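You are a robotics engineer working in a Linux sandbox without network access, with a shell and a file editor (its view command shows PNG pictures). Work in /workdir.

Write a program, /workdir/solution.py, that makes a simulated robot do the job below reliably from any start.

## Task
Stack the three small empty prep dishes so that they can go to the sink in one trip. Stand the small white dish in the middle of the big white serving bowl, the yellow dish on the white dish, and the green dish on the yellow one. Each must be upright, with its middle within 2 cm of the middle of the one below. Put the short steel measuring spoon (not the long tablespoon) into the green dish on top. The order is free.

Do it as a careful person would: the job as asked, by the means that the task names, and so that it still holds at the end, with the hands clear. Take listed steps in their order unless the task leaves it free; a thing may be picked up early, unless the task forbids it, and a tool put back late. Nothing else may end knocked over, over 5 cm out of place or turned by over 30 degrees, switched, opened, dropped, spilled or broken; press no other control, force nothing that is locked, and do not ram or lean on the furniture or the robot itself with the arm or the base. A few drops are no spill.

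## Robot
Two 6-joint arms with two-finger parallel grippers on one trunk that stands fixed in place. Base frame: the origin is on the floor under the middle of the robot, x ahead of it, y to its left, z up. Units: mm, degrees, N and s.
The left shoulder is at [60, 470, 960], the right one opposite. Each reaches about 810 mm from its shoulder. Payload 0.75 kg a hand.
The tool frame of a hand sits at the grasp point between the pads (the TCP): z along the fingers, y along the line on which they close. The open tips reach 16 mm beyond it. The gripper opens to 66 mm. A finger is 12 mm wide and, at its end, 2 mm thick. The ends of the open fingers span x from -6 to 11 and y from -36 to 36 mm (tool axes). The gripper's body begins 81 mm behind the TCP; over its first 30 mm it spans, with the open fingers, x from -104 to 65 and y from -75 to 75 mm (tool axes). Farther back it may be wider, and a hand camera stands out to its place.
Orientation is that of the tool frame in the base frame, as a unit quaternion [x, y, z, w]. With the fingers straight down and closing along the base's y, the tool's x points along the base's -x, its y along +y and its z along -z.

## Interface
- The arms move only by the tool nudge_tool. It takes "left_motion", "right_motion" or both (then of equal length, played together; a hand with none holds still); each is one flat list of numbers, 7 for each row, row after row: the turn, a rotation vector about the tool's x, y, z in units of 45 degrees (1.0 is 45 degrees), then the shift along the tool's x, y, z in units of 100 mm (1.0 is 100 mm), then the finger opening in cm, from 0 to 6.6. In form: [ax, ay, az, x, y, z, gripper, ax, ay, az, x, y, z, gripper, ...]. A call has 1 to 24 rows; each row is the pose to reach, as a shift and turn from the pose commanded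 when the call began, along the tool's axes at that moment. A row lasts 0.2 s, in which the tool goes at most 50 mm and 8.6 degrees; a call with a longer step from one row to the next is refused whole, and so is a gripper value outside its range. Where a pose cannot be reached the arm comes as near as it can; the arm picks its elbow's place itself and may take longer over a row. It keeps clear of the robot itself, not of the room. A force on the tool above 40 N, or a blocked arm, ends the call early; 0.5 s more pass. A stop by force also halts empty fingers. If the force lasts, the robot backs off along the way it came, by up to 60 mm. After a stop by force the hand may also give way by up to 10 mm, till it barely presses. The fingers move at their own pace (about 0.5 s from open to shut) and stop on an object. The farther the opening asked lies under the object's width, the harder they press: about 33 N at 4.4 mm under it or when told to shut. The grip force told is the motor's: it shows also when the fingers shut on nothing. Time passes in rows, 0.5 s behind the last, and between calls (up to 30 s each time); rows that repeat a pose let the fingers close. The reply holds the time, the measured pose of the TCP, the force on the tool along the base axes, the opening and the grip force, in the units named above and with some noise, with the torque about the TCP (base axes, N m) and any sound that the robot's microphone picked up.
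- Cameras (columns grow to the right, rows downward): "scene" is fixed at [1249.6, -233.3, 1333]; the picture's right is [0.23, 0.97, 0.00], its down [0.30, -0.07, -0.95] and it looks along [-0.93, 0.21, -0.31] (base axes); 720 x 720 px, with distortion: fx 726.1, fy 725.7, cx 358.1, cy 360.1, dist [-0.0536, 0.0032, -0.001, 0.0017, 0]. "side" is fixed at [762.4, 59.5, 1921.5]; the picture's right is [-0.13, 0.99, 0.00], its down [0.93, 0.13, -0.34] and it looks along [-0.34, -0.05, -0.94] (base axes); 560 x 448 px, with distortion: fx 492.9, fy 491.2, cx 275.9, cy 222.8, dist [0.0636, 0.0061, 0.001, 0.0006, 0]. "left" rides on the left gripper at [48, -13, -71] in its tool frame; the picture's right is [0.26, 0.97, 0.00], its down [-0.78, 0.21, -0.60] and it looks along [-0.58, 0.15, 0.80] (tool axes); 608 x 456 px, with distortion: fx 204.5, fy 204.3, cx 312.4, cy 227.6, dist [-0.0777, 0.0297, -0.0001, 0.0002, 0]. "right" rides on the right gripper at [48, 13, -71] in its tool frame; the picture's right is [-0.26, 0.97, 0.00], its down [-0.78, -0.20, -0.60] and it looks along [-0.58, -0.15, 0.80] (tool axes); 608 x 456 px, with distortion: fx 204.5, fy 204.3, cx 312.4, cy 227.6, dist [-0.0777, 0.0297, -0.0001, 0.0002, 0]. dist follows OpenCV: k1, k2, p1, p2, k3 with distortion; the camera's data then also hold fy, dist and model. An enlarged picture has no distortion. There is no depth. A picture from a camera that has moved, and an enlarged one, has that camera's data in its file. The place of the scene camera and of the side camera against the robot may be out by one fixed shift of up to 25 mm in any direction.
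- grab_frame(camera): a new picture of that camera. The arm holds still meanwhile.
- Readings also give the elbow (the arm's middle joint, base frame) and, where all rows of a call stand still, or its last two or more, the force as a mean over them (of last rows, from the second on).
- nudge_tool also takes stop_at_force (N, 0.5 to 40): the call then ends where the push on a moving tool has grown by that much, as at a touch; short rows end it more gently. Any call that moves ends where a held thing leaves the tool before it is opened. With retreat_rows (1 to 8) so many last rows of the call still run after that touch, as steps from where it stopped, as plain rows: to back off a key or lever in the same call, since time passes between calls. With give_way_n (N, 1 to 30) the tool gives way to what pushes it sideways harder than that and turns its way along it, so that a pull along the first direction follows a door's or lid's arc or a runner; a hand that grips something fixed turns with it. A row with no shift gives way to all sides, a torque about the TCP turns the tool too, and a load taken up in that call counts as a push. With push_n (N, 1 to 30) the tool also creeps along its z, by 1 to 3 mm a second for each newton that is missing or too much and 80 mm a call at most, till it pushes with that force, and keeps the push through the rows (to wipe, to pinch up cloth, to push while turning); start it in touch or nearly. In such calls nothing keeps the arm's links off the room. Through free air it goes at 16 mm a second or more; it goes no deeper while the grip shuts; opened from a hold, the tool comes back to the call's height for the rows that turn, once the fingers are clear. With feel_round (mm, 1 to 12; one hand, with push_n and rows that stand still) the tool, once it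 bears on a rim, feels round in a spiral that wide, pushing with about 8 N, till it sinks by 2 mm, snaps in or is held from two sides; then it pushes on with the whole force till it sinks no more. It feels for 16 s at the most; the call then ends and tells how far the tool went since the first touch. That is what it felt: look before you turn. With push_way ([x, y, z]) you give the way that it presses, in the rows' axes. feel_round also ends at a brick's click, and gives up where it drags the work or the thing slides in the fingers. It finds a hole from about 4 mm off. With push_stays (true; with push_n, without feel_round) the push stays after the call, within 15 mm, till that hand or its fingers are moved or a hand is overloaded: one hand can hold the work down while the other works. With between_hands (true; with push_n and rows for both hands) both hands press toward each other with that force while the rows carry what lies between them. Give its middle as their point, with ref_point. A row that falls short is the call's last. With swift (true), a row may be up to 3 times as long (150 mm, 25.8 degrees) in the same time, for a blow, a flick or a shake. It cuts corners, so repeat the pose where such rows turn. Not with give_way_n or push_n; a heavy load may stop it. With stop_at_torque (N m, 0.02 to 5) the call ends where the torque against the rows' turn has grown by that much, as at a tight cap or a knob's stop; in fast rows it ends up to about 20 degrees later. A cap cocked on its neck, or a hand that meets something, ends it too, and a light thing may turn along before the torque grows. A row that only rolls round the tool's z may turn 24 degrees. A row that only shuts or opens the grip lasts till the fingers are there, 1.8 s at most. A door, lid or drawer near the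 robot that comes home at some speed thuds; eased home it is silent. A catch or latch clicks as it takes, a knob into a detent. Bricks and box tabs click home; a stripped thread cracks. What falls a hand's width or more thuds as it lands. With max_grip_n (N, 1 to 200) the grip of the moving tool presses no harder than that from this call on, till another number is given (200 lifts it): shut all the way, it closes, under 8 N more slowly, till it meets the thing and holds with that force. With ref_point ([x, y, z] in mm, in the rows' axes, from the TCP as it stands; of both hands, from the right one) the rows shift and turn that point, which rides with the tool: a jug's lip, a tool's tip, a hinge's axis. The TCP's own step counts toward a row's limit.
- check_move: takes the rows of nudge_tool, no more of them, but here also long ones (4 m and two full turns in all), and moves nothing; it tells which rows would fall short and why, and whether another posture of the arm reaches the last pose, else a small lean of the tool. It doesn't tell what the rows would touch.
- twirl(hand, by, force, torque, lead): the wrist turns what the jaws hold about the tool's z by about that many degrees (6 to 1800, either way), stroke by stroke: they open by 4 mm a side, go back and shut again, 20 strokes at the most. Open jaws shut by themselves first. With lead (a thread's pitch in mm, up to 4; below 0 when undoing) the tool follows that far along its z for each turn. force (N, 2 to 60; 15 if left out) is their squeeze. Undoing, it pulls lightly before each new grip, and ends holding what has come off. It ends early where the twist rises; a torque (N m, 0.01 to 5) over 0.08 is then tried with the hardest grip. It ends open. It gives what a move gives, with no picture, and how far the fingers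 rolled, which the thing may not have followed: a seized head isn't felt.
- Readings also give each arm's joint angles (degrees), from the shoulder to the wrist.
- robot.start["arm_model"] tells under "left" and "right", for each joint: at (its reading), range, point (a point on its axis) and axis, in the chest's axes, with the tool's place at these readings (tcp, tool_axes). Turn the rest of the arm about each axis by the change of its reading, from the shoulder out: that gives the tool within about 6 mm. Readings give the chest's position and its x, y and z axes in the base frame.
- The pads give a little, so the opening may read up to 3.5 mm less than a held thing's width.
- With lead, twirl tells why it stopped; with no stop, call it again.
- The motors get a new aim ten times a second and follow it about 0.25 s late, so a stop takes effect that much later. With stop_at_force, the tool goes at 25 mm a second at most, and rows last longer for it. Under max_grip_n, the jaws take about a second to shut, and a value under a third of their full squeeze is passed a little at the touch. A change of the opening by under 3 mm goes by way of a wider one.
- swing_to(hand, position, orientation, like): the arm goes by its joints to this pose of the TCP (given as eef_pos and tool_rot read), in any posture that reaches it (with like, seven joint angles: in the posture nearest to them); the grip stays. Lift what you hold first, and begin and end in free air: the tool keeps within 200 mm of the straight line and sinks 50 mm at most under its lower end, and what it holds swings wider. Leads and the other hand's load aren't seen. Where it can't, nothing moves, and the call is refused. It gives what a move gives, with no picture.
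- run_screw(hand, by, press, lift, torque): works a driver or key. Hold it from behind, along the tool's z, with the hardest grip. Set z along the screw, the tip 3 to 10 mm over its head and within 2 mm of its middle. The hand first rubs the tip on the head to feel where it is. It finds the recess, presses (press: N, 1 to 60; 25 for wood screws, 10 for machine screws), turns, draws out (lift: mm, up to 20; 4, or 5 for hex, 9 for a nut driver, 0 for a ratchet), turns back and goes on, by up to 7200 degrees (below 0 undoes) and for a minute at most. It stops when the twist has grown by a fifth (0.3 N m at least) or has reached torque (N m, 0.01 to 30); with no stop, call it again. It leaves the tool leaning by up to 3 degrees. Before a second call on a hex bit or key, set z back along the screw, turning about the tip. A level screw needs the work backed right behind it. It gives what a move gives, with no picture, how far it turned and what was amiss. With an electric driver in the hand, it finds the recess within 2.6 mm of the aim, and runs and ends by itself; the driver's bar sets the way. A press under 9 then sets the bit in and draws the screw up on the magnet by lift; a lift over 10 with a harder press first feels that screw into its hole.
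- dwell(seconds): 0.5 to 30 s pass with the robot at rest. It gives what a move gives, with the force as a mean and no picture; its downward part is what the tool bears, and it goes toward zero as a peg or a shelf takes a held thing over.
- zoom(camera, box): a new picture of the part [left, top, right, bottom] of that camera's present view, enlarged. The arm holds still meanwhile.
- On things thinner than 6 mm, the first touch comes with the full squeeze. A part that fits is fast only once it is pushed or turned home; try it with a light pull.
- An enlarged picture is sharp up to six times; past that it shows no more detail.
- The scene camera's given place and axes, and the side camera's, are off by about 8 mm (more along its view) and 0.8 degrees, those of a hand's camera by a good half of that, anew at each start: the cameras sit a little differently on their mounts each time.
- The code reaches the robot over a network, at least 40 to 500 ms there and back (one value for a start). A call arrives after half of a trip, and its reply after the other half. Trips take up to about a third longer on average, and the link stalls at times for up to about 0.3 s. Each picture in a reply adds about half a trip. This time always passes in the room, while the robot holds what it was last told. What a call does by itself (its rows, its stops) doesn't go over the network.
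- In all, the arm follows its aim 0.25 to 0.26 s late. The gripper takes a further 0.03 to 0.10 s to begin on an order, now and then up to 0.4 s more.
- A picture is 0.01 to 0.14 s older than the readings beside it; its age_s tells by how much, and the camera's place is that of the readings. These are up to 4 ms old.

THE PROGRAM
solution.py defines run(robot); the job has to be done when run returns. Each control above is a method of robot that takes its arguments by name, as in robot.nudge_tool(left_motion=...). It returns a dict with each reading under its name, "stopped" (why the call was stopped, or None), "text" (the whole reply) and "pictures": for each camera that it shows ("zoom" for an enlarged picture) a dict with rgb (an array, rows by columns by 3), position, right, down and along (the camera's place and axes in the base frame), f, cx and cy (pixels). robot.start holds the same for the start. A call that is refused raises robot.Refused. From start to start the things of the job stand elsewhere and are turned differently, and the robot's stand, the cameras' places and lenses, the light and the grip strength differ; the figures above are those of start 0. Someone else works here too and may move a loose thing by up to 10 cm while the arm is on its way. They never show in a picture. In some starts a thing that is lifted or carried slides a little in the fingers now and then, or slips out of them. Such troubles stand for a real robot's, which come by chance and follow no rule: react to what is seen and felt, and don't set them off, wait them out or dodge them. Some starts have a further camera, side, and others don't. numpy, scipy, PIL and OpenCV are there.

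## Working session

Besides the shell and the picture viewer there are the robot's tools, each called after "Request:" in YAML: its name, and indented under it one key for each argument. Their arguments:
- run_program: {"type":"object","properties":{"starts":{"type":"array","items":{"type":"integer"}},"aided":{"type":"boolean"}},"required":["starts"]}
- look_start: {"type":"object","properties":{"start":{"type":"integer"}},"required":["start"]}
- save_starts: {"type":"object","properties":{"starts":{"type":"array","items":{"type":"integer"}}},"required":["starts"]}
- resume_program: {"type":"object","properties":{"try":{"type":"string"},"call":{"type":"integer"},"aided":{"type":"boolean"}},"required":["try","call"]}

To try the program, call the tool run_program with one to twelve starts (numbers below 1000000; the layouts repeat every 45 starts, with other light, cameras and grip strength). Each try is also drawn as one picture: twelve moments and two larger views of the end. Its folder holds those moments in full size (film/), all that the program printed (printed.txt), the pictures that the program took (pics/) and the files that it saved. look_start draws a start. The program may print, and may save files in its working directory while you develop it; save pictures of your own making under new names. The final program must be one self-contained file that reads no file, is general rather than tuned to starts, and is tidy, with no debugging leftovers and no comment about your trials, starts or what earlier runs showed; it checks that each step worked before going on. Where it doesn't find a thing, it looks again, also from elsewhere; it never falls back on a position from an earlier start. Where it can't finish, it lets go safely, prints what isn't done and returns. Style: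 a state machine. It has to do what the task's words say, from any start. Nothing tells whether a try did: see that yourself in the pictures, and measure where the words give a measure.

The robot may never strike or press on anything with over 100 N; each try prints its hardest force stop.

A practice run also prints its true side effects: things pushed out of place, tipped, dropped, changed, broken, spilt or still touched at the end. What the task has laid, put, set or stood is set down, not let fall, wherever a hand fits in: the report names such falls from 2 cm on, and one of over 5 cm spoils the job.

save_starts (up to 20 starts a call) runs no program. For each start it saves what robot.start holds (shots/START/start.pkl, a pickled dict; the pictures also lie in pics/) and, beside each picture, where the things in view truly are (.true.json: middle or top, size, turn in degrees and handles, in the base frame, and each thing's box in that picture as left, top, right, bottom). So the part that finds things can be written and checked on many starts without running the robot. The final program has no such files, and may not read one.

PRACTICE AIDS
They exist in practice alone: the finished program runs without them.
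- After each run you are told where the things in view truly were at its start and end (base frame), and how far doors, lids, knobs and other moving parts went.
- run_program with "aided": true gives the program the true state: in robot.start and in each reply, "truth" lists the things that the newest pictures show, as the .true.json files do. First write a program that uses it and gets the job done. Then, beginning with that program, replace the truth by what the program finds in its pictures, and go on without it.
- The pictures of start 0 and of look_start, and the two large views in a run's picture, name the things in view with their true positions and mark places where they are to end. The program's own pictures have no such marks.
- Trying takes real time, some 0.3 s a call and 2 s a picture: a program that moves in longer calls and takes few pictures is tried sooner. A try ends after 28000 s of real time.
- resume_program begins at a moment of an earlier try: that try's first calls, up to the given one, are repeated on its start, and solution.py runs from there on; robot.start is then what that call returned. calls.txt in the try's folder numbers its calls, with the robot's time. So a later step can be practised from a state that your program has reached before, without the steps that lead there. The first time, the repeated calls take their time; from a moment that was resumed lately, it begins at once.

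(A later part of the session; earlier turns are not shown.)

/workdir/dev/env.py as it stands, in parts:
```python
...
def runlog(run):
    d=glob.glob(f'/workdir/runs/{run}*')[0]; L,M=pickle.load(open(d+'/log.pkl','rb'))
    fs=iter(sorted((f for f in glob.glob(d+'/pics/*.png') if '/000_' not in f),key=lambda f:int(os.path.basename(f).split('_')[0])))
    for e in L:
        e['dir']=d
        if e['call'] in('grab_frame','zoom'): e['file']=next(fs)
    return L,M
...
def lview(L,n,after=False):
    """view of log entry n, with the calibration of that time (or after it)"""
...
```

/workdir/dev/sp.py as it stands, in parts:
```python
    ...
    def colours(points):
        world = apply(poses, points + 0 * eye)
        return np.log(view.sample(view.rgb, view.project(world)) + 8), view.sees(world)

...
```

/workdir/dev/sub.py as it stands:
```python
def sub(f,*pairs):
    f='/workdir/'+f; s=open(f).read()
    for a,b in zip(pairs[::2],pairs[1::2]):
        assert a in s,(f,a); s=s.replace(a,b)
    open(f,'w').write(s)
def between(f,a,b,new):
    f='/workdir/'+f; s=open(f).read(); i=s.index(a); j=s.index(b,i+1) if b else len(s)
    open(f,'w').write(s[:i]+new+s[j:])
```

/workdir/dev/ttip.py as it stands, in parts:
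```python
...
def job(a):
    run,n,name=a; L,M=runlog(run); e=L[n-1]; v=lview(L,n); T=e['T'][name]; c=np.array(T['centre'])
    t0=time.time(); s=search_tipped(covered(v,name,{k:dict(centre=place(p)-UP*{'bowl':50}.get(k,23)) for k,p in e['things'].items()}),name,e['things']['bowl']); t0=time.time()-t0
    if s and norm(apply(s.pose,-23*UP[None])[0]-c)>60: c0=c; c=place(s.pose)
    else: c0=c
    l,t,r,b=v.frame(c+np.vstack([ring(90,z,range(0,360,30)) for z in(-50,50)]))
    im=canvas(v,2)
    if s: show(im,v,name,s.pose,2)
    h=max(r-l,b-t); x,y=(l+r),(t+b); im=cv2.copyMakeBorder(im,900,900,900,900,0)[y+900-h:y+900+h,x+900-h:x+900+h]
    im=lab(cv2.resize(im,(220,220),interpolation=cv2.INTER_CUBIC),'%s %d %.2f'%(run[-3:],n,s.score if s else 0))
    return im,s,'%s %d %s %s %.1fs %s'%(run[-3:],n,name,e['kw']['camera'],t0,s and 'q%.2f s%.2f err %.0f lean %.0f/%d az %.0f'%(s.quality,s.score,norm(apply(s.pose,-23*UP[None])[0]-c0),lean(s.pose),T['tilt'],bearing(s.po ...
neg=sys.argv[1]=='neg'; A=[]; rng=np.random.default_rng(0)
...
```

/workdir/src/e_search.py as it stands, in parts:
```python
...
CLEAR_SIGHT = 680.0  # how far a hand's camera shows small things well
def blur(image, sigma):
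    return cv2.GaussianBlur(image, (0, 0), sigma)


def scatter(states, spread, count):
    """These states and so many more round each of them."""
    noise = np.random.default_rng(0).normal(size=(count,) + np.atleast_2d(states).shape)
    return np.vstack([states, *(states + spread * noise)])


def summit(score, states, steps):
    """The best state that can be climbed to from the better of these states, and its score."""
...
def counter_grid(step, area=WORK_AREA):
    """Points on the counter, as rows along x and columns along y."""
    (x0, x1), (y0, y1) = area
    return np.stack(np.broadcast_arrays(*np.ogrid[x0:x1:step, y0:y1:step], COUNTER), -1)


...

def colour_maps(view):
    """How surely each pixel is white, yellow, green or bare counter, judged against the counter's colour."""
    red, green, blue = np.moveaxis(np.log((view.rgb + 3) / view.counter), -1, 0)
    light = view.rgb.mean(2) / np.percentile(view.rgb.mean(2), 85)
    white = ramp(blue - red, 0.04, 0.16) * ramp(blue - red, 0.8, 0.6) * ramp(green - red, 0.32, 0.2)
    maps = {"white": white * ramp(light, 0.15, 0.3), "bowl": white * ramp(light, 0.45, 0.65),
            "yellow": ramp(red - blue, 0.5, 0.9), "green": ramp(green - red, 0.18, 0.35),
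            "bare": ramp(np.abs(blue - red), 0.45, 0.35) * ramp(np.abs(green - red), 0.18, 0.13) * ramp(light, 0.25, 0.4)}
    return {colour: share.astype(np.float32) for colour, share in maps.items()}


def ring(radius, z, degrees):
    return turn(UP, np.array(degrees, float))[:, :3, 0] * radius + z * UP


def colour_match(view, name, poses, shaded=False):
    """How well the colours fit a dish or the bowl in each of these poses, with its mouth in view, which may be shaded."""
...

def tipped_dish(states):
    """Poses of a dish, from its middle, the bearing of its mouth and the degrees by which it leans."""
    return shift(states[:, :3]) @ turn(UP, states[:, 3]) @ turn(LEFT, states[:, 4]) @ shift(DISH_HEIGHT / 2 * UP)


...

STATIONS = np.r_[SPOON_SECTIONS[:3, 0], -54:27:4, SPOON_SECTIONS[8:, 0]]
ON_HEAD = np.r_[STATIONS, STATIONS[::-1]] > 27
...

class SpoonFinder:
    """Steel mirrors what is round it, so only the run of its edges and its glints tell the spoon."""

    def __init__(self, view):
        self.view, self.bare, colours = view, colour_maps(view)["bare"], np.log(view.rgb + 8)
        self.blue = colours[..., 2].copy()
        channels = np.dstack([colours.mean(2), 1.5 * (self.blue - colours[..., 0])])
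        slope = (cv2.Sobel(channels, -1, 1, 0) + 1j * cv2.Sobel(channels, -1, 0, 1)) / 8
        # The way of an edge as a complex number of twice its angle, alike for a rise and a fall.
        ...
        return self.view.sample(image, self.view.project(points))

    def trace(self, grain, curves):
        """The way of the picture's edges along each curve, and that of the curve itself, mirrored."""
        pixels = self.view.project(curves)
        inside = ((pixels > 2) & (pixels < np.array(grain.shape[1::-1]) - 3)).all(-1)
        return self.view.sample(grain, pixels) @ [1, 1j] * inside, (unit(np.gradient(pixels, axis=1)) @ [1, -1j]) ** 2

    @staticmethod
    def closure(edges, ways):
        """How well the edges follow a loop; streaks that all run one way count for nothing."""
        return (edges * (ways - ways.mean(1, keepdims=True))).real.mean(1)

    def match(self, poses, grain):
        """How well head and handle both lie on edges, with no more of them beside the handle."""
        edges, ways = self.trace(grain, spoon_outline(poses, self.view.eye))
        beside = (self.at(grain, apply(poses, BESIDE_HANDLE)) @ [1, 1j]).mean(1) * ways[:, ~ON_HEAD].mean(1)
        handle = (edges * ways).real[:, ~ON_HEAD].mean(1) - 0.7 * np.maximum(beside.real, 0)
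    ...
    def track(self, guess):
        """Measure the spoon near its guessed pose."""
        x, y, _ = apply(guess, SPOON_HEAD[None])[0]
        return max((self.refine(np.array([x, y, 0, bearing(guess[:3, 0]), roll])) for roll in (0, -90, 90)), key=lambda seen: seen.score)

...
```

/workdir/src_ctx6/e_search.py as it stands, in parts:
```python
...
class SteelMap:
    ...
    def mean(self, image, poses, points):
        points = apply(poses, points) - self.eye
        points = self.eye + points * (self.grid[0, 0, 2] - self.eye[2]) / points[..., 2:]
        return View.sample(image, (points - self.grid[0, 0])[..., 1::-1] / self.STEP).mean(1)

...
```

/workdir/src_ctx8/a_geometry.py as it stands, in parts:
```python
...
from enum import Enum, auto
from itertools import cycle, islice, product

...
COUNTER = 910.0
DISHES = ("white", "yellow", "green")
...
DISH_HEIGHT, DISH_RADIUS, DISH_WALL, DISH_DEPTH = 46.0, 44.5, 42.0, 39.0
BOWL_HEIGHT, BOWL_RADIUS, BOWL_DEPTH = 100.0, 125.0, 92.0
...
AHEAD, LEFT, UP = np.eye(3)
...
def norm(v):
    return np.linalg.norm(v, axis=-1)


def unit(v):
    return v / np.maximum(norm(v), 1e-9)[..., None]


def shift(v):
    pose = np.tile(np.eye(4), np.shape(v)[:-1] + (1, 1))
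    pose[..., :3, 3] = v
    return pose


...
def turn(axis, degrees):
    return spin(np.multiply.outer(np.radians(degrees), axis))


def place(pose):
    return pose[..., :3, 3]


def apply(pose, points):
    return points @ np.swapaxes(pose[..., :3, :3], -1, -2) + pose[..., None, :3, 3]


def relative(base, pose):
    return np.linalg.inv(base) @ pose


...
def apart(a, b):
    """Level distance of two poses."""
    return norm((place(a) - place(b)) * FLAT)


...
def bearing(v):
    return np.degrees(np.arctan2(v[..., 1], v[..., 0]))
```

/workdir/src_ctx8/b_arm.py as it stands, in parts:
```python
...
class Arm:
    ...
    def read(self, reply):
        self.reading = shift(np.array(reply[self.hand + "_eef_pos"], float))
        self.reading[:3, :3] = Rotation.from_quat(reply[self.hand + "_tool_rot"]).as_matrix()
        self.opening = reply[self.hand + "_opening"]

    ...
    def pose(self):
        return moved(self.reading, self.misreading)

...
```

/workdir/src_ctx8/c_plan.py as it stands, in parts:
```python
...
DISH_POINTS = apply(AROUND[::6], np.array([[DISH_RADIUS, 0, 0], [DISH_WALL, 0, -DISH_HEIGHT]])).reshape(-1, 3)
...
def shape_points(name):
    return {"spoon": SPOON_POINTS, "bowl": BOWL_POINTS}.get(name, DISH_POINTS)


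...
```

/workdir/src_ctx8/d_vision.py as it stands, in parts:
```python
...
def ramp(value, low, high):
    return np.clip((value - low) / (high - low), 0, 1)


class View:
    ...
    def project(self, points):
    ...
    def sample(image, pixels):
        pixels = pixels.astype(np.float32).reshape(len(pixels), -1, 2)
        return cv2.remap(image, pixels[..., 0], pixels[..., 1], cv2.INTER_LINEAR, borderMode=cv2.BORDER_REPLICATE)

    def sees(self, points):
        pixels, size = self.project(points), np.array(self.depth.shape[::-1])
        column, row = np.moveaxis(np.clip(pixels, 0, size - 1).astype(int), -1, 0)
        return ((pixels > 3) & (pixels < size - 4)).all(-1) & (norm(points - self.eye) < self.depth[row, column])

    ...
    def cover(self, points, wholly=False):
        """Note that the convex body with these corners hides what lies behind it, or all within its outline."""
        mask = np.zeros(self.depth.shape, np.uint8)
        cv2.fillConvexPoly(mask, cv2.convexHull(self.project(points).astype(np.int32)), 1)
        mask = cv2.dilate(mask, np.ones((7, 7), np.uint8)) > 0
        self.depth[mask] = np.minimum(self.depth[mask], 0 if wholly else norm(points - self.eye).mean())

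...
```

View /tmp/g.png

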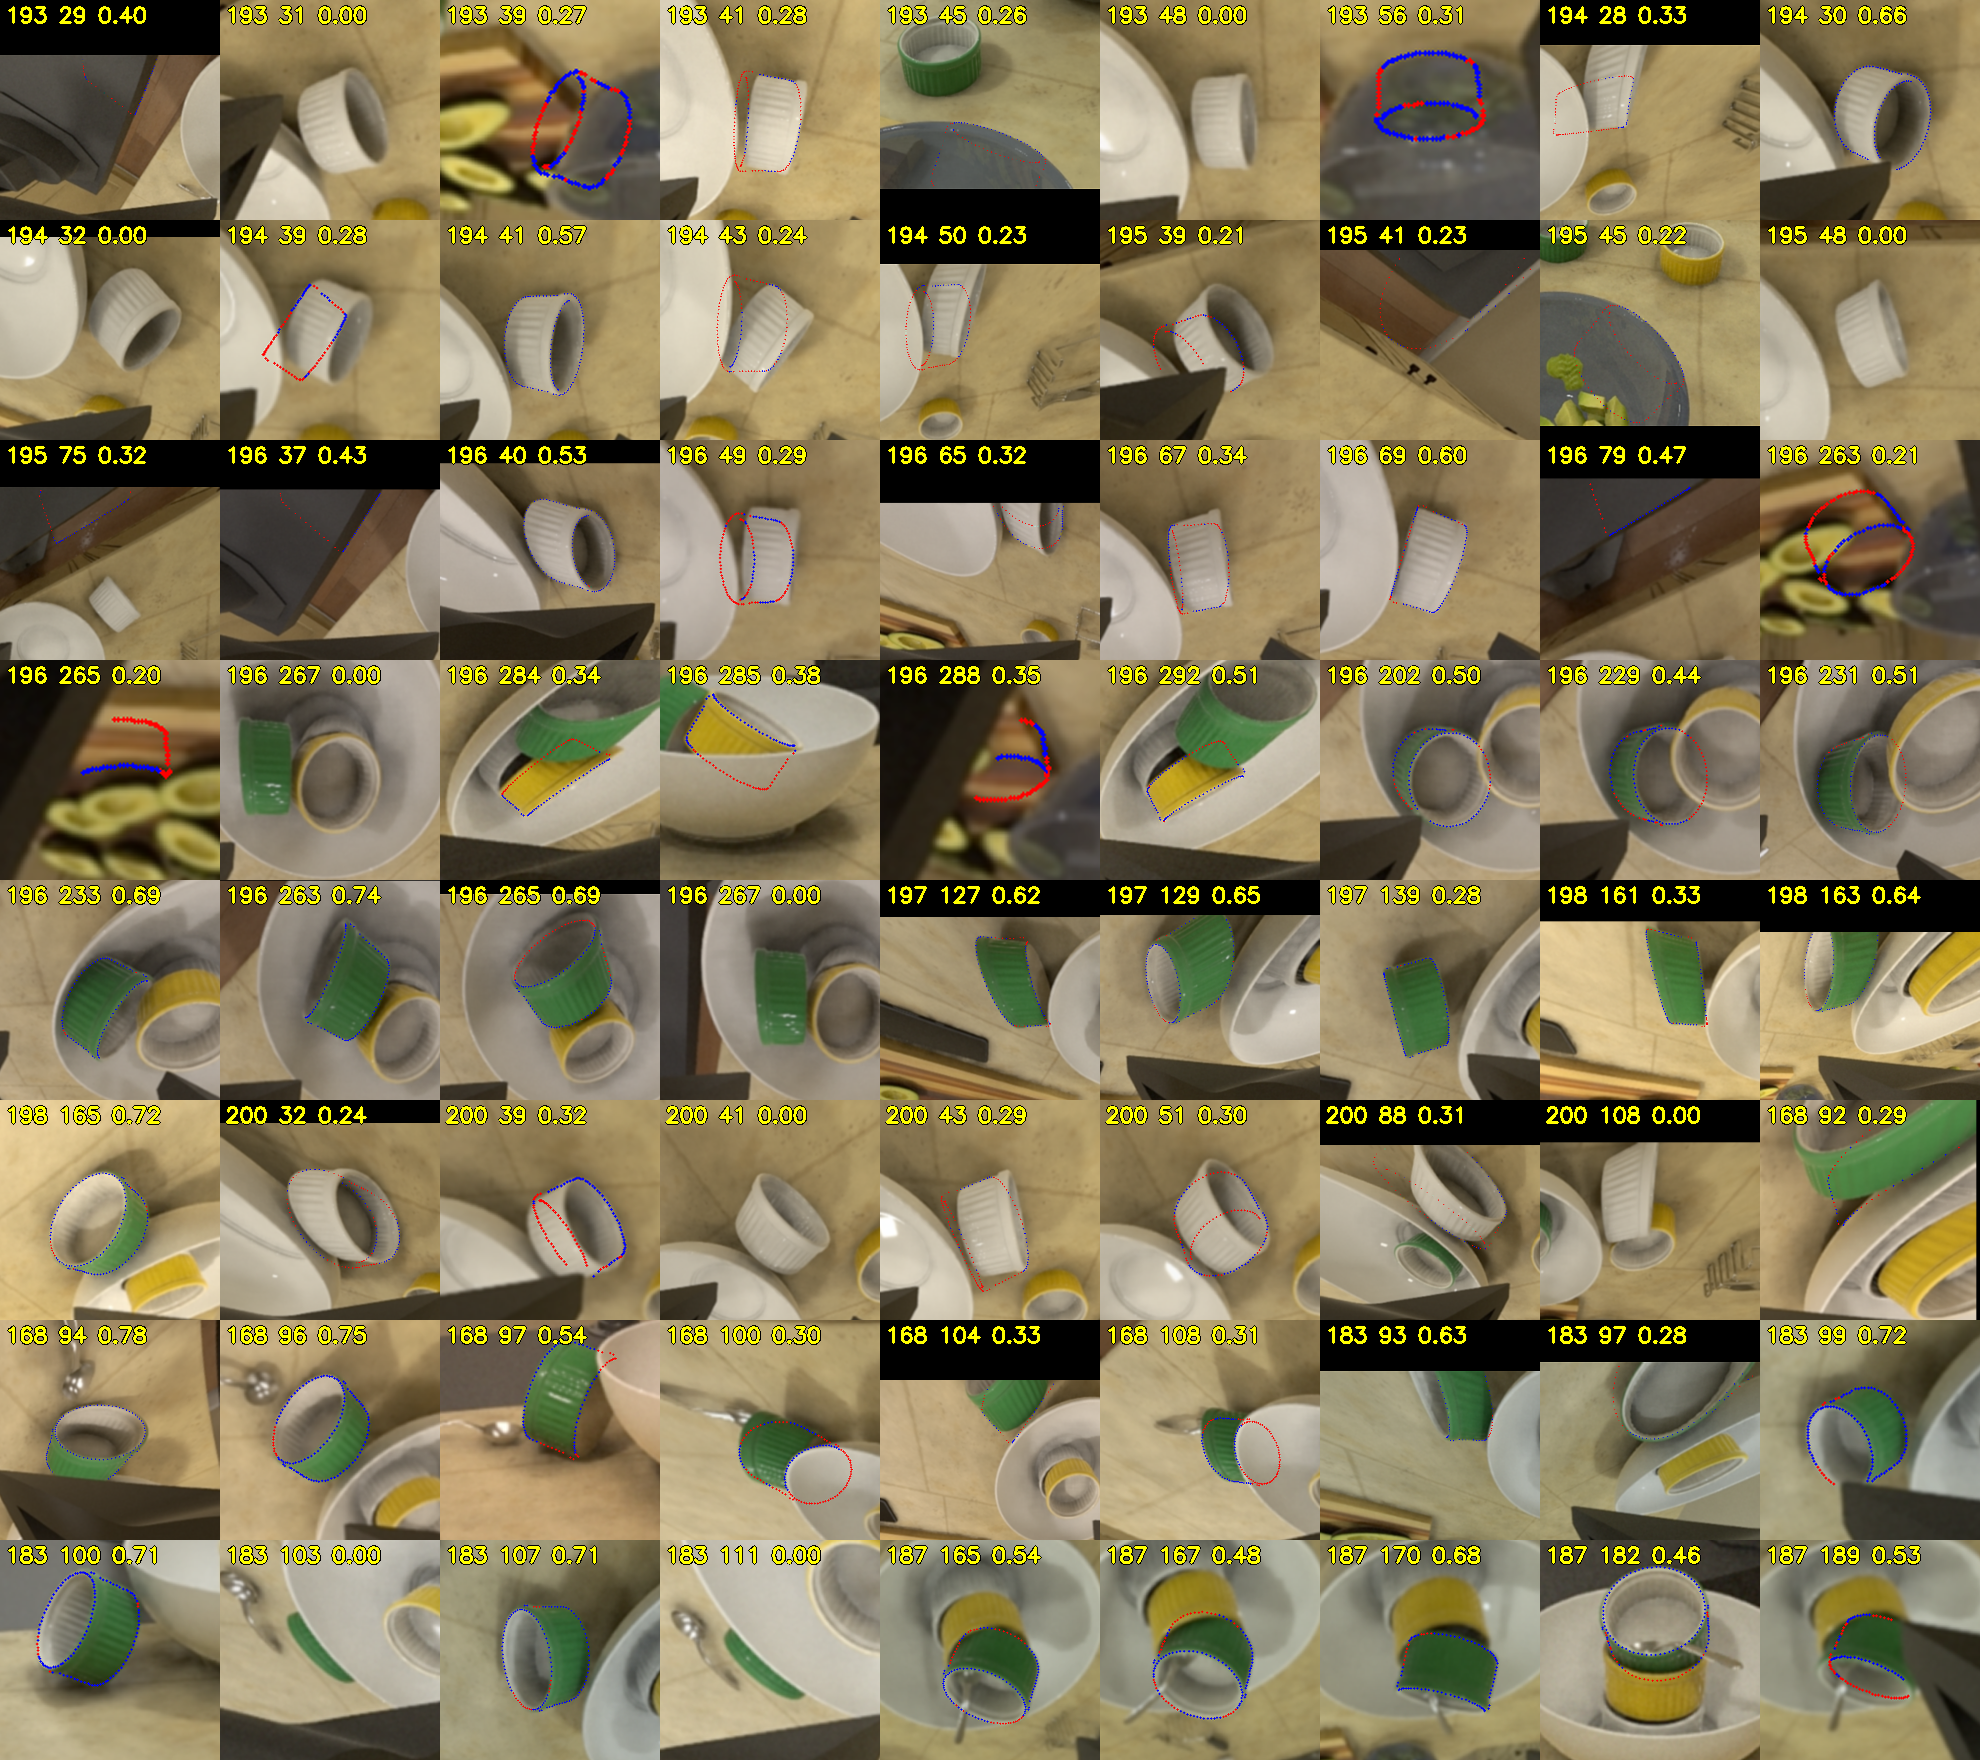

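```bash
cd /workdir; export OMP_NUM_THREADS=1; cat > /tmp/p.py <<'E'
exec(open('/workdir/dev/sub.py').read())
F='src/e_search.py'
sub('src/a_geometry.py',"from itertools import","from functools import lru_cache\nfrom itertools import")
sub(F,"def colour_maps(view):","@lru_cache(maxsize=1)\ndef colour_maps(view):")
between(F,"class SpoonFinder:","    @staticmethod\n    def closure",'''class SpoonFinder(Grain):
    """Steel mirrors what is round it, so only the run of its edges and its glints tell the spoon."""

    def __init__(self, view):
        super().__init__(view)
        self.bare, self.blue = colour_maps(view)["bare"], np.log(view.rgb[..., 2] + 8)

''')
between(F,"def tipped_dish(","STATIONS =",'''class Grain:
    """The way of the edges in a view, as complex numbers of twice its angle, alike for a rise and a fall."""

    def __init__(self, view):
        self.view, colours = view, np.log(view.rgb + 8)
        channels = np.dstack([colours.mean(2), 1.5 * (colours[..., 2] - colours[..., 0])])
        slope = (cv2.Sobel(channels, -1, 1, 0) + 1j * cv2.Sobel(channels, -1, 0, 1)) / 8
        grain = -(slope ** 2).sum(2) / ((np.abs(slope) ** 2).sum(2) + 0.03 ** 2) * (view.depth > CLEAR_SIGHT)
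        self.fine = np.dstack([grain.real, grain.imag]).astype(np.float32)
        self.coarse = blur(self.fine, 1.5)

    def at(self, image, points):
        return self.view.sample(image, self.view.project(points))

    def trace(self, grain, curves):
        """The way of the picture's edges along each curve, and that of the curve itself, mirrored."""
        pixels = self.view.project(curves)
        inside = ((pixels > 2) & (pixels < np.array(grain.shape[1::-1]) - 3)).all(-1)
        return self.view.sample(grain, pixels) @ [1, 1j] * inside, (unit(np.gradient(pixels, axis=1)) @ [1, -1j]) ** 2


# The rim, the near half of the foot and both flanks of a dish that is seen from along x.
DISH_CURVES = [ring(43, -1, range(0, 360, 18)), ring(42, 1 - DISH_HEIGHT, range(-70, 71, 14)),
               *(ring(43.5, 0, [side]) - np.outer(range(4, 44, 7), UP) for side in (-80, 80))]


def tipped_dish(states):
    """Poses of a dish, from its middle, the bearing of its mouth and the degrees by which it leans."""
    return shift(states[:, :3]) @ turn(UP, states[:, 3]) @ turn(LEFT, states[:, 4]) @ shift(DISH_HEIGHT / 2 * UP)


def search_tipped(view, name, bowl):
    """Find a dish that leans or lies on its side, on the counter or in the bowl; None if there is none."""
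    grain = Grain(view)
    coarse = blur(grain.coarse, 2)

    def score(states):
        poses = tipped_dish(states)
        eyes = place(relative(poses, view.camera))
        facing = poses @ turn(UP, bearing(eyes))
        along = np.hstack([np.multiply(*grain.trace(coarse, apply(facing, curve))).real for curve in DISH_CURVES]).mean(1)
        lowest = apply(poses, DISH_POINTS)[..., 2].min(1) - COUNTER
        afloat = np.where(apart(poses, bowl) < BOWL_RADIUS - 15, np.minimum(lowest, 0), lowest)
        return along * colour_match(view, name, poses, True) * ramp(unit(eyes)[:, 2], 0.0, 0.1) * ramp(np.abs(afloat), 40, 10)

    middles = (counter_grid(12).reshape(-1, 1, 3) + np.outer([45, 85, 125], UP)).reshape(-1, 3)
    middles = middles[view.sees(middles) & ((middles[:, 2] < COUNTER + 50) | (apart(shift(middles), bowl) < BOWL_RADIUS))]
    if not len(middles):
        return None
    colour = colour_maps(view)["bowl" if name == "white" else name]
    coloured = grain.at(colour, middles[:, None] + DISH_POINTS * 0.6 + 14 * UP).mean(1)
    states = np.array([[*middle, heading, tilt] for middle in middles[np.argsort(-coloured)[:200]]
                       for heading in range(0, 360, 20) for tilt in (25, 45, 65, 85)])
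    scores, found = score(states), []
    for _ in range(3):
        start = states[scores.argmax()]
        scores[(np.cos(np.radians(states[:, 3] - start[3])) > 0.5) & (norm(states[:, :3] - start[:3]) < 80)] = 0
        state, match = summit(score, scatter(start, [6, 6, 6, 8, 8], 600), [4, 4, 4, 6, 6])
        guesses = shift(np.outer([-0.15, 0, 0.1], state[:3] - view.eye)) @ tipped_dish(state[None])
        found.append(max((track(view, name, guess, 12, 12) for guess in guesses), key=lambda seen: seen.score))
        found[-1].score *= colour_match(view, name, found[-1].pose[None], True)[0] ** 0.5
        found[-1].match = match, _
    return max((seen for seen in found if seen.score > 0.2), key=lambda seen: seen.score, default=None)


''')
sub('dev/ttip.py',"'q%.2f s%.2f err","'m%.2f#%d q%.2f s%.2f err","%(s.quality,","%(*s.match,s.quality,")
E
python /tmp/p.py
time python dev/ttip.py 024_start193 024_start194 024_start195 024_start196 024_start197 024_start198 024_start200 018_start168 020_start183 020_start187
```

```text
193 29 white left 2.4s m0.05#2 q0.62 s0.29 err 32 lean 71/87 az 103
193 31 white left 2.6s m0.16#0 q0.88 s0.41 err 6 lean 87/87 az 94
193 39 white left 2.6s None
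193 41 white left 2.5s None
193 45 white scene 2.7s None
193 48 white left 2.5s None
193 56 white left 2.4s None
194 28 white left 2.6s m0.09#1 q0.68 s0.29 err 326 lean 20/68 az 7
194 30 white left 2.7s m0.43#1 q0.92 s0.66 err 6 lean 66/68 az 77
194 32 white left 2.7s m0.33#0 q0.89 s0.54 err 8 lean 67/68 az 76
194 39 white left 2.8s m0.10#0 q0.51 s0.24 err 394 lean 20/68 az 17
194 41 white left 2.8s m0.27#0 q0.92 s0.58 err 5 lean 67/68 az 77
194 43 white left 2.8s m0.15#1 q0.43 s0.23 err 458 lean 72/68 az 148
194 50 white left 2.5s None
195 39 white left 2.7s m0.25#0 q0.90 s0.53 err 4 lean 86/86 az 114
195 41 white left 2.7s m0.10#1 q0.89 s0.30 err 3 lean 86/86 az 114
195 45 white scene 2.8s m0.07#2 q0.45 s0.23 err 57 lean 48/86 az 107
195 48 white left 2.3s None
195 75 white left 2.8s m0.11#1 q0.45 s0.25 err 589 lean 22/86 az -76
196 37 white left 2.6s m0.11#0 q0.54 s0.31 err 520 lean 57/87 az 158
196 40 white left 2.7s m0.25#0 q0.89 s0.53 err 11 lean 87/87 az 85
196 49 white left 2.5s None
196 65 white left 2.4s m0.15#1 q0.89 s0.53 err 11 lean 87/87 az 85
196 67 white left 2.6s m0.11#1 q0.89 s0.25 err 222 lean 31/87 az -2
196 69 white left 3.1s m0.23#0 q0.83 s0.60 err 6 lean 93/87 az -95
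196 79 white left 3.0s m0.05#2 q0.52 s0.25 err 460 lean 14/87 az 36
196 263 yellow left 2.9s m0.12#1 q0.38 s0.22 err 398 lean 28/31 az 32
196 265 yellow left 3.0s m0.12#1 q0.39 s0.22 err 402 lean 27/31 az 33
196 267 yellow left 3.1s None
196 284 yellow right 3.0s m0.32#1 q0.70 s0.53 err 13 lean 31/31 az 63
196 285 yellow scene 2.6s m0.26#1 q0.57 s0.39 err 44 lean 31/31 az 66
196 288 yellow left 2.5s m0.46#0 q0.57 s0.36 err 34 lean 28/31 az 72
196 292 yellow right 2.5s m0.23#2 q0.70 s0.54 err 5 lean 30/31 az 64
196 202 green left 2.9s m0.46#0 q0.63 s0.49 err 6 lean 42/41 az 73
196 229 green left 3.2s m0.36#0 q0.52 s0.43 err 8 lean 54/54 az 78
196 231 green left 3.0s m0.45#0 q0.58 s0.50 err 2 lean 53/54 az 76
196 233 green left 3.0s m0.49#0 q0.84 s0.74 err 3 lean 55/54 az 74
196 263 green left 3.1s m0.41#1 q0.89 s0.78 err 7 lean 77/77 az -162
196 265 green left 3.2s m0.49#0 q0.77 s0.69 err 6 lean 76/77 az -162
196 267 green left 3.0s None
197 127 green right 3.0s m0.50#0 q0.71 s0.62 err 9 lean 96/87 az 125
197 129 green right 3.0s m0.51#0 q0.74 s0.67 err 5 lean 87/87 az -53
197 139 green right 3.1s m0.38#2 q0.94 s0.28 err 6 lean 87/87 az -52
198 161 green right 3.0s m0.39#1 q0.76 s0.29 err 6 lean 93/87 az 108
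198 163 green right 2.8s m0.43#0 q0.74 s0.65 err 0 lean 86/87 az -71
198 165 green right 3.2s m0.55#0 q0.81 s0.73 err 9 lean 86/87 az -72
200 32 white left 3.4s m0.31#0 q0.42 s0.30 err 23 lean 8/87 az 139
200 39 white left 3.2s m0.24#0 q0.50 s0.31 err 19 lean 39/87 az -87
200 41 white left 3.1s m0.13#2 q0.46 s0.25 err 15 lean 30/87 az 39
200 43 white left 3.2s m0.19#0 q0.43 s0.31 err 45 lean 20/87 az 20
200 51 white left 3.2s m0.13#2 q0.50 s0.30 err 15 lean 30/87 az 32
200 88 white left 3.1s m0.18#1 q0.88 s0.49 err 9 lean 88/87 az 114
200 108 white left 3.0s m0.17#0 q0.84 s0.26 err 17 lean 93/87 az -64
168 92 green right 2.9s m0.17#0 q0.42 s0.25 err 483 lean 66/77 az 133
168 94 green right 3.0s m0.55#0 q0.88 s0.79 err 8 lean 78/77 az -126
168 96 green right 3.1s m0.54#0 q0.83 s0.76 err 10 lean 75/77 az -127
168 97 green scene 3.1s m0.23#1 q0.69 s0.60 err 28 lean 106/77 az 56
168 100 green left 3.0s m0.31#0 q0.38 s0.33 err 56 lean 80/77 az 53
168 104 green right 2.6s m0.27#0 q0.48 s0.34 err 11 lean 76/77 az 68
168 108 green left 3.0s m0.29#0 q0.34 s0.31 err 52 lean 89/77 az 66
183 93 green right 2.6s m0.36#0 q0.81 s0.66 err 7 lean 60/61 az -77
183 97 green right 2.6s m0.23#0 q0.92 s0.48 err 10 lean 41/61 az -53
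183 99 green right 2.8s m0.52#0 q0.81 s0.73 err 5 lean 60/61 az -80
183 100 green scene 2.9s m0.39#0 q0.78 s0.71 err 45 lean 60/61 az -74
183 103 green left 3.0s None
183 107 green right 3.1s m0.65#0 q0.79 s0.72 err 5 lean 60/61 az -79
183 111 green left 3.0s None
187 165 green right 3.1s m0.46#1 q0.60 s0.53 err 6 lean 28/29 az -52
187 167 green right 3.2s m0.49#2 q0.58 s0.50 err 8 lean 28/29 az -50
187 170 green right 3.5s m0.49#0 q0.81 s0.71 err 17 lean 29/29 az -49
187 182 green scene 3.1s m0.49#2 q0.69 s0.45 err 20 lean 32/29 az -45
187 189 green right 2.9s m0.33#2 q0.50 s0.43 err 8 lean 27/29 az -53
187 193 green left 2.7s m0.38#0 q0.91 s0.73 err 11 lean 29/29 az -47
187 206 green right 3.0s m0.41#0 q0.56 s0.46 err 106 lean 36/29 az -41
74
real	2m0.981s
user	3m37.158s
sys	0m0.487s
```

View /tmp/g.png

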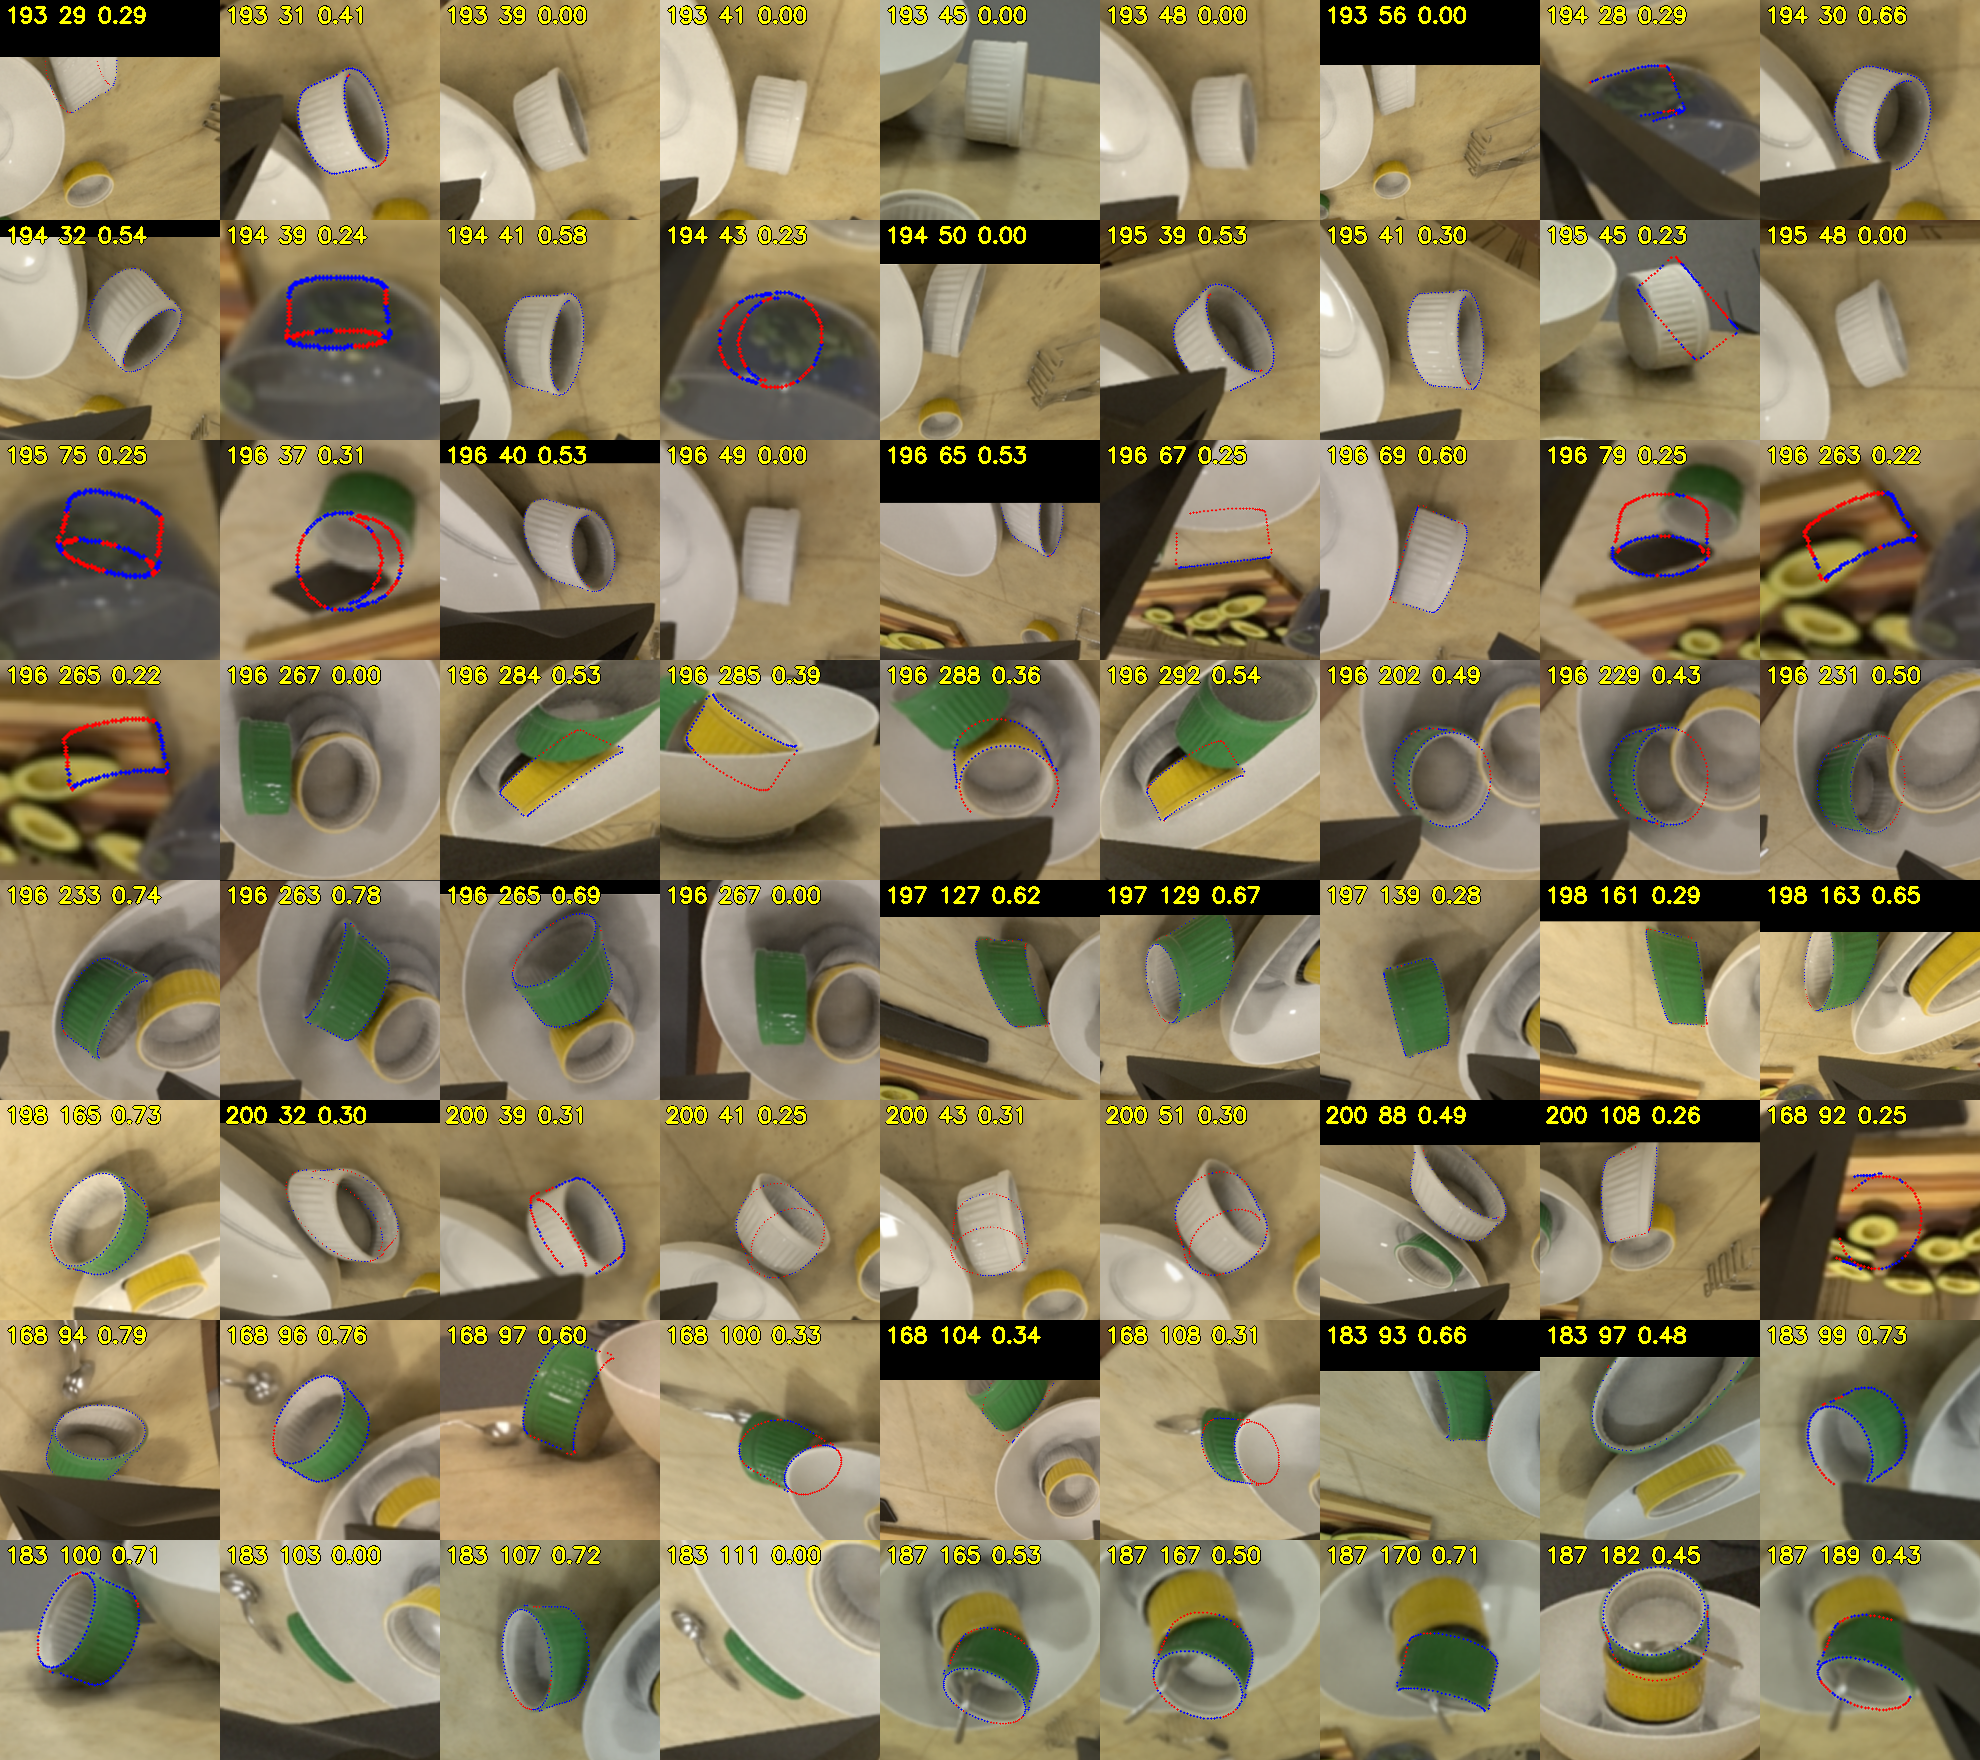

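```bash
cd /workdir; export OMP_NUM_THREADS=1; grep -n "def colour_match" -A28 src/e_search.py | tail -12; cat > /tmp/t.py <<'E'
exec(open('/workdir/dev/env.py').read())
for run,az,lean_,ns in (('024_start193',94,87,(31,39,41,48)),('024_start195',114,86,(39,41,48,75)),('024_start200',114,87,(32,39,41,43,51,88))):
    L,M=runlog(run)
    for n in ns:
        e=L[n-1]; v=lview(L,n); c=np.array(e['T']['white']['centre'],float)
        for k in('bowl','yellow','green'):
            if k in e['things']: v.cover(apply(e['things'][k],1.08*shape_points(k)),wholly=True)
        s=track(v,'white',tipped_dish(np.array([[*c,az,lean_]]))[0],12,8)
        P=s.pose[None]; maps=colour_maps(v); eye=place(relative(P,v.camera)); f=P@turn(UP,bearing(eye))
        def share(col,*r):
            p=apply(f,np.vstack(r)); sn=v.sees(p); return float((v.sample(maps[col],v.project(p))*sn).sum()/max(sn.sum(),1))
        far, near = range(90, 271, 30), range(-60, 61, 20)
        g=Grain(v); al=[np.multiply(*g.trace(blur(g.coarse,2),apply(f,cv))).real.mean() for cv in DISH_CURVES]
        print(run[-3:],n,'q%.2f s%.2f el %.2f'%(s.quality,s.score,unit(eye)[0,2]),'wall %.2f'%share('white',*[ring(43, z, range(-50, 51, 25)) for z in (-8, -22, -36)]),'tint %.2f'%sum(share(o,ring(44,-3,range(-100,101,20))) for o in DISHES[1:]),
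          'bare mouth %.2f'%share('bare',ring(30,0,range(0,360,40))),'beyond %.2f'%share('white',ring(54, 8, far), ring(54, -54, near), ring(54, -15, [-85, 85]), ring(54, -35, [-85, 85])),np.round(al,2).tolist())
E
python /tmp/t.py
```

```text
72-        wall *= 1 - np.minimum(2 * sum(share(other, ring(44, -3, range(-100, 101, 20))) for other in DISHES[1:]), 1)
73-    mouth = ring(30, 0, range(0, 360, 40))
74-    if not shaded:
75-        return share("white", mouth) * wall * (1 - share(name, ring(57, 0, far), ring(57, -DISH_HEIGHT, near)))
76-    beyond = share(name, ring(54, 8, far), ring(54, -8 - DISH_HEIGHT, near), ring(54, -15, [-85, 85]), ring(54, -35, [-85, 85]))
77-    return (1 - share("bare" if name == "white" else name, mouth) ** 2) * wall * (1 - beyond)
78-
79-
80-def search(view, name, level, slack=10.0, area=WORK_AREA):
81-    """Find a dish or the bowl anywhere in the picture, its rim near this level; None if it is not there."""
82-    middles = counter_grid(12 if name == "bowl" else 7, area).reshape(-1, 3) * FLAT + level * UP
83-    middles = middles[view.sees(middles[:, None] + ring(BOWL_RADIUS * (name == "bowl"), 0, range(0, 360, 30))).mean(1) > 0.4]
193 31 q0.88 s0.79 el 0.37 wall 1.00 tint 0.00 bare mouth 0.85 beyond 0.00 [0.59, 0.21, 0.57, 0.58]
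193 39 q0.93 s0.84 el 0.17 wall 1.00 tint 0.00 bare mouth 0.99 beyond 0.00 [0.51, 0.43, 0.55, 0.58]
193 41 q0.94 s0.80 el -0.08 wall 1.00 tint 0.00 bare mouth 1.00 beyond 0.16 [0.25, 0.3, 0.51, 0.63]
193 48 q0.93 s0.85 el 0.19 wall 1.00 tint 0.00 bare mouth 1.00 beyond 0.00 [0.45, 0.47, 0.6, 0.57]
195 39 q0.90 s0.81 el 0.52 wall 1.00 tint 0.00 bare mouth 0.75 beyond 0.00 [0.64, 0.17, 0.67, 0.6]
195 41 q0.89 s0.81 el 0.30 wall 1.00 tint 0.00 bare mouth 0.93 beyond 0.00 [0.54, 0.6, 0.58, 0.62]
195 48 q0.92 s0.84 el 0.17 wall 1.00 tint 0.00 bare mouth 1.00 beyond 0.00 [0.43, 0.56, 0.62, 0.64]
195 75 q0.95 s0.84 el 0.02 wall 1.00 tint 0.00 bare mouth 1.00 beyond 0.00 [0.47, 0.51, 0.64, 0.66]
200 32 q0.91 s0.80 el 0.64 wall 1.00 tint 0.00 bare mouth 0.93 beyond 0.00 [0.64, 0.04, 0.63, 0.58]
200 39 q0.95 s0.82 el 0.54 wall 1.00 tint 0.00 bare mouth 0.92 beyond 0.00 [0.56, 0.05, 0.65, 0.33]
200 41 q0.85 s0.76 el 0.31 wall 1.00 tint 0.00 bare mouth 0.95 beyond 0.00 [0.57, 0.19, 0.62, 0.57]
200 43 q0.90 s0.81 el 0.11 wall 1.00 tint 0.00 bare mouth 0.98 beyond 0.00 [0.46, 0.23, 0.58, 0.58]
200 51 q0.94 s0.83 el 0.36 wall 1.00 tint 0.00 bare mouth 0.92 beyond 0.00 [0.6, 0.17, 0.62, 0.58]
200 88 q0.88 s0.76 el 0.51 wall 1.00 tint 0.00 bare mouth 0.77 beyond 0.00 [0.52, 0.06, 0.45, 0.56]
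```

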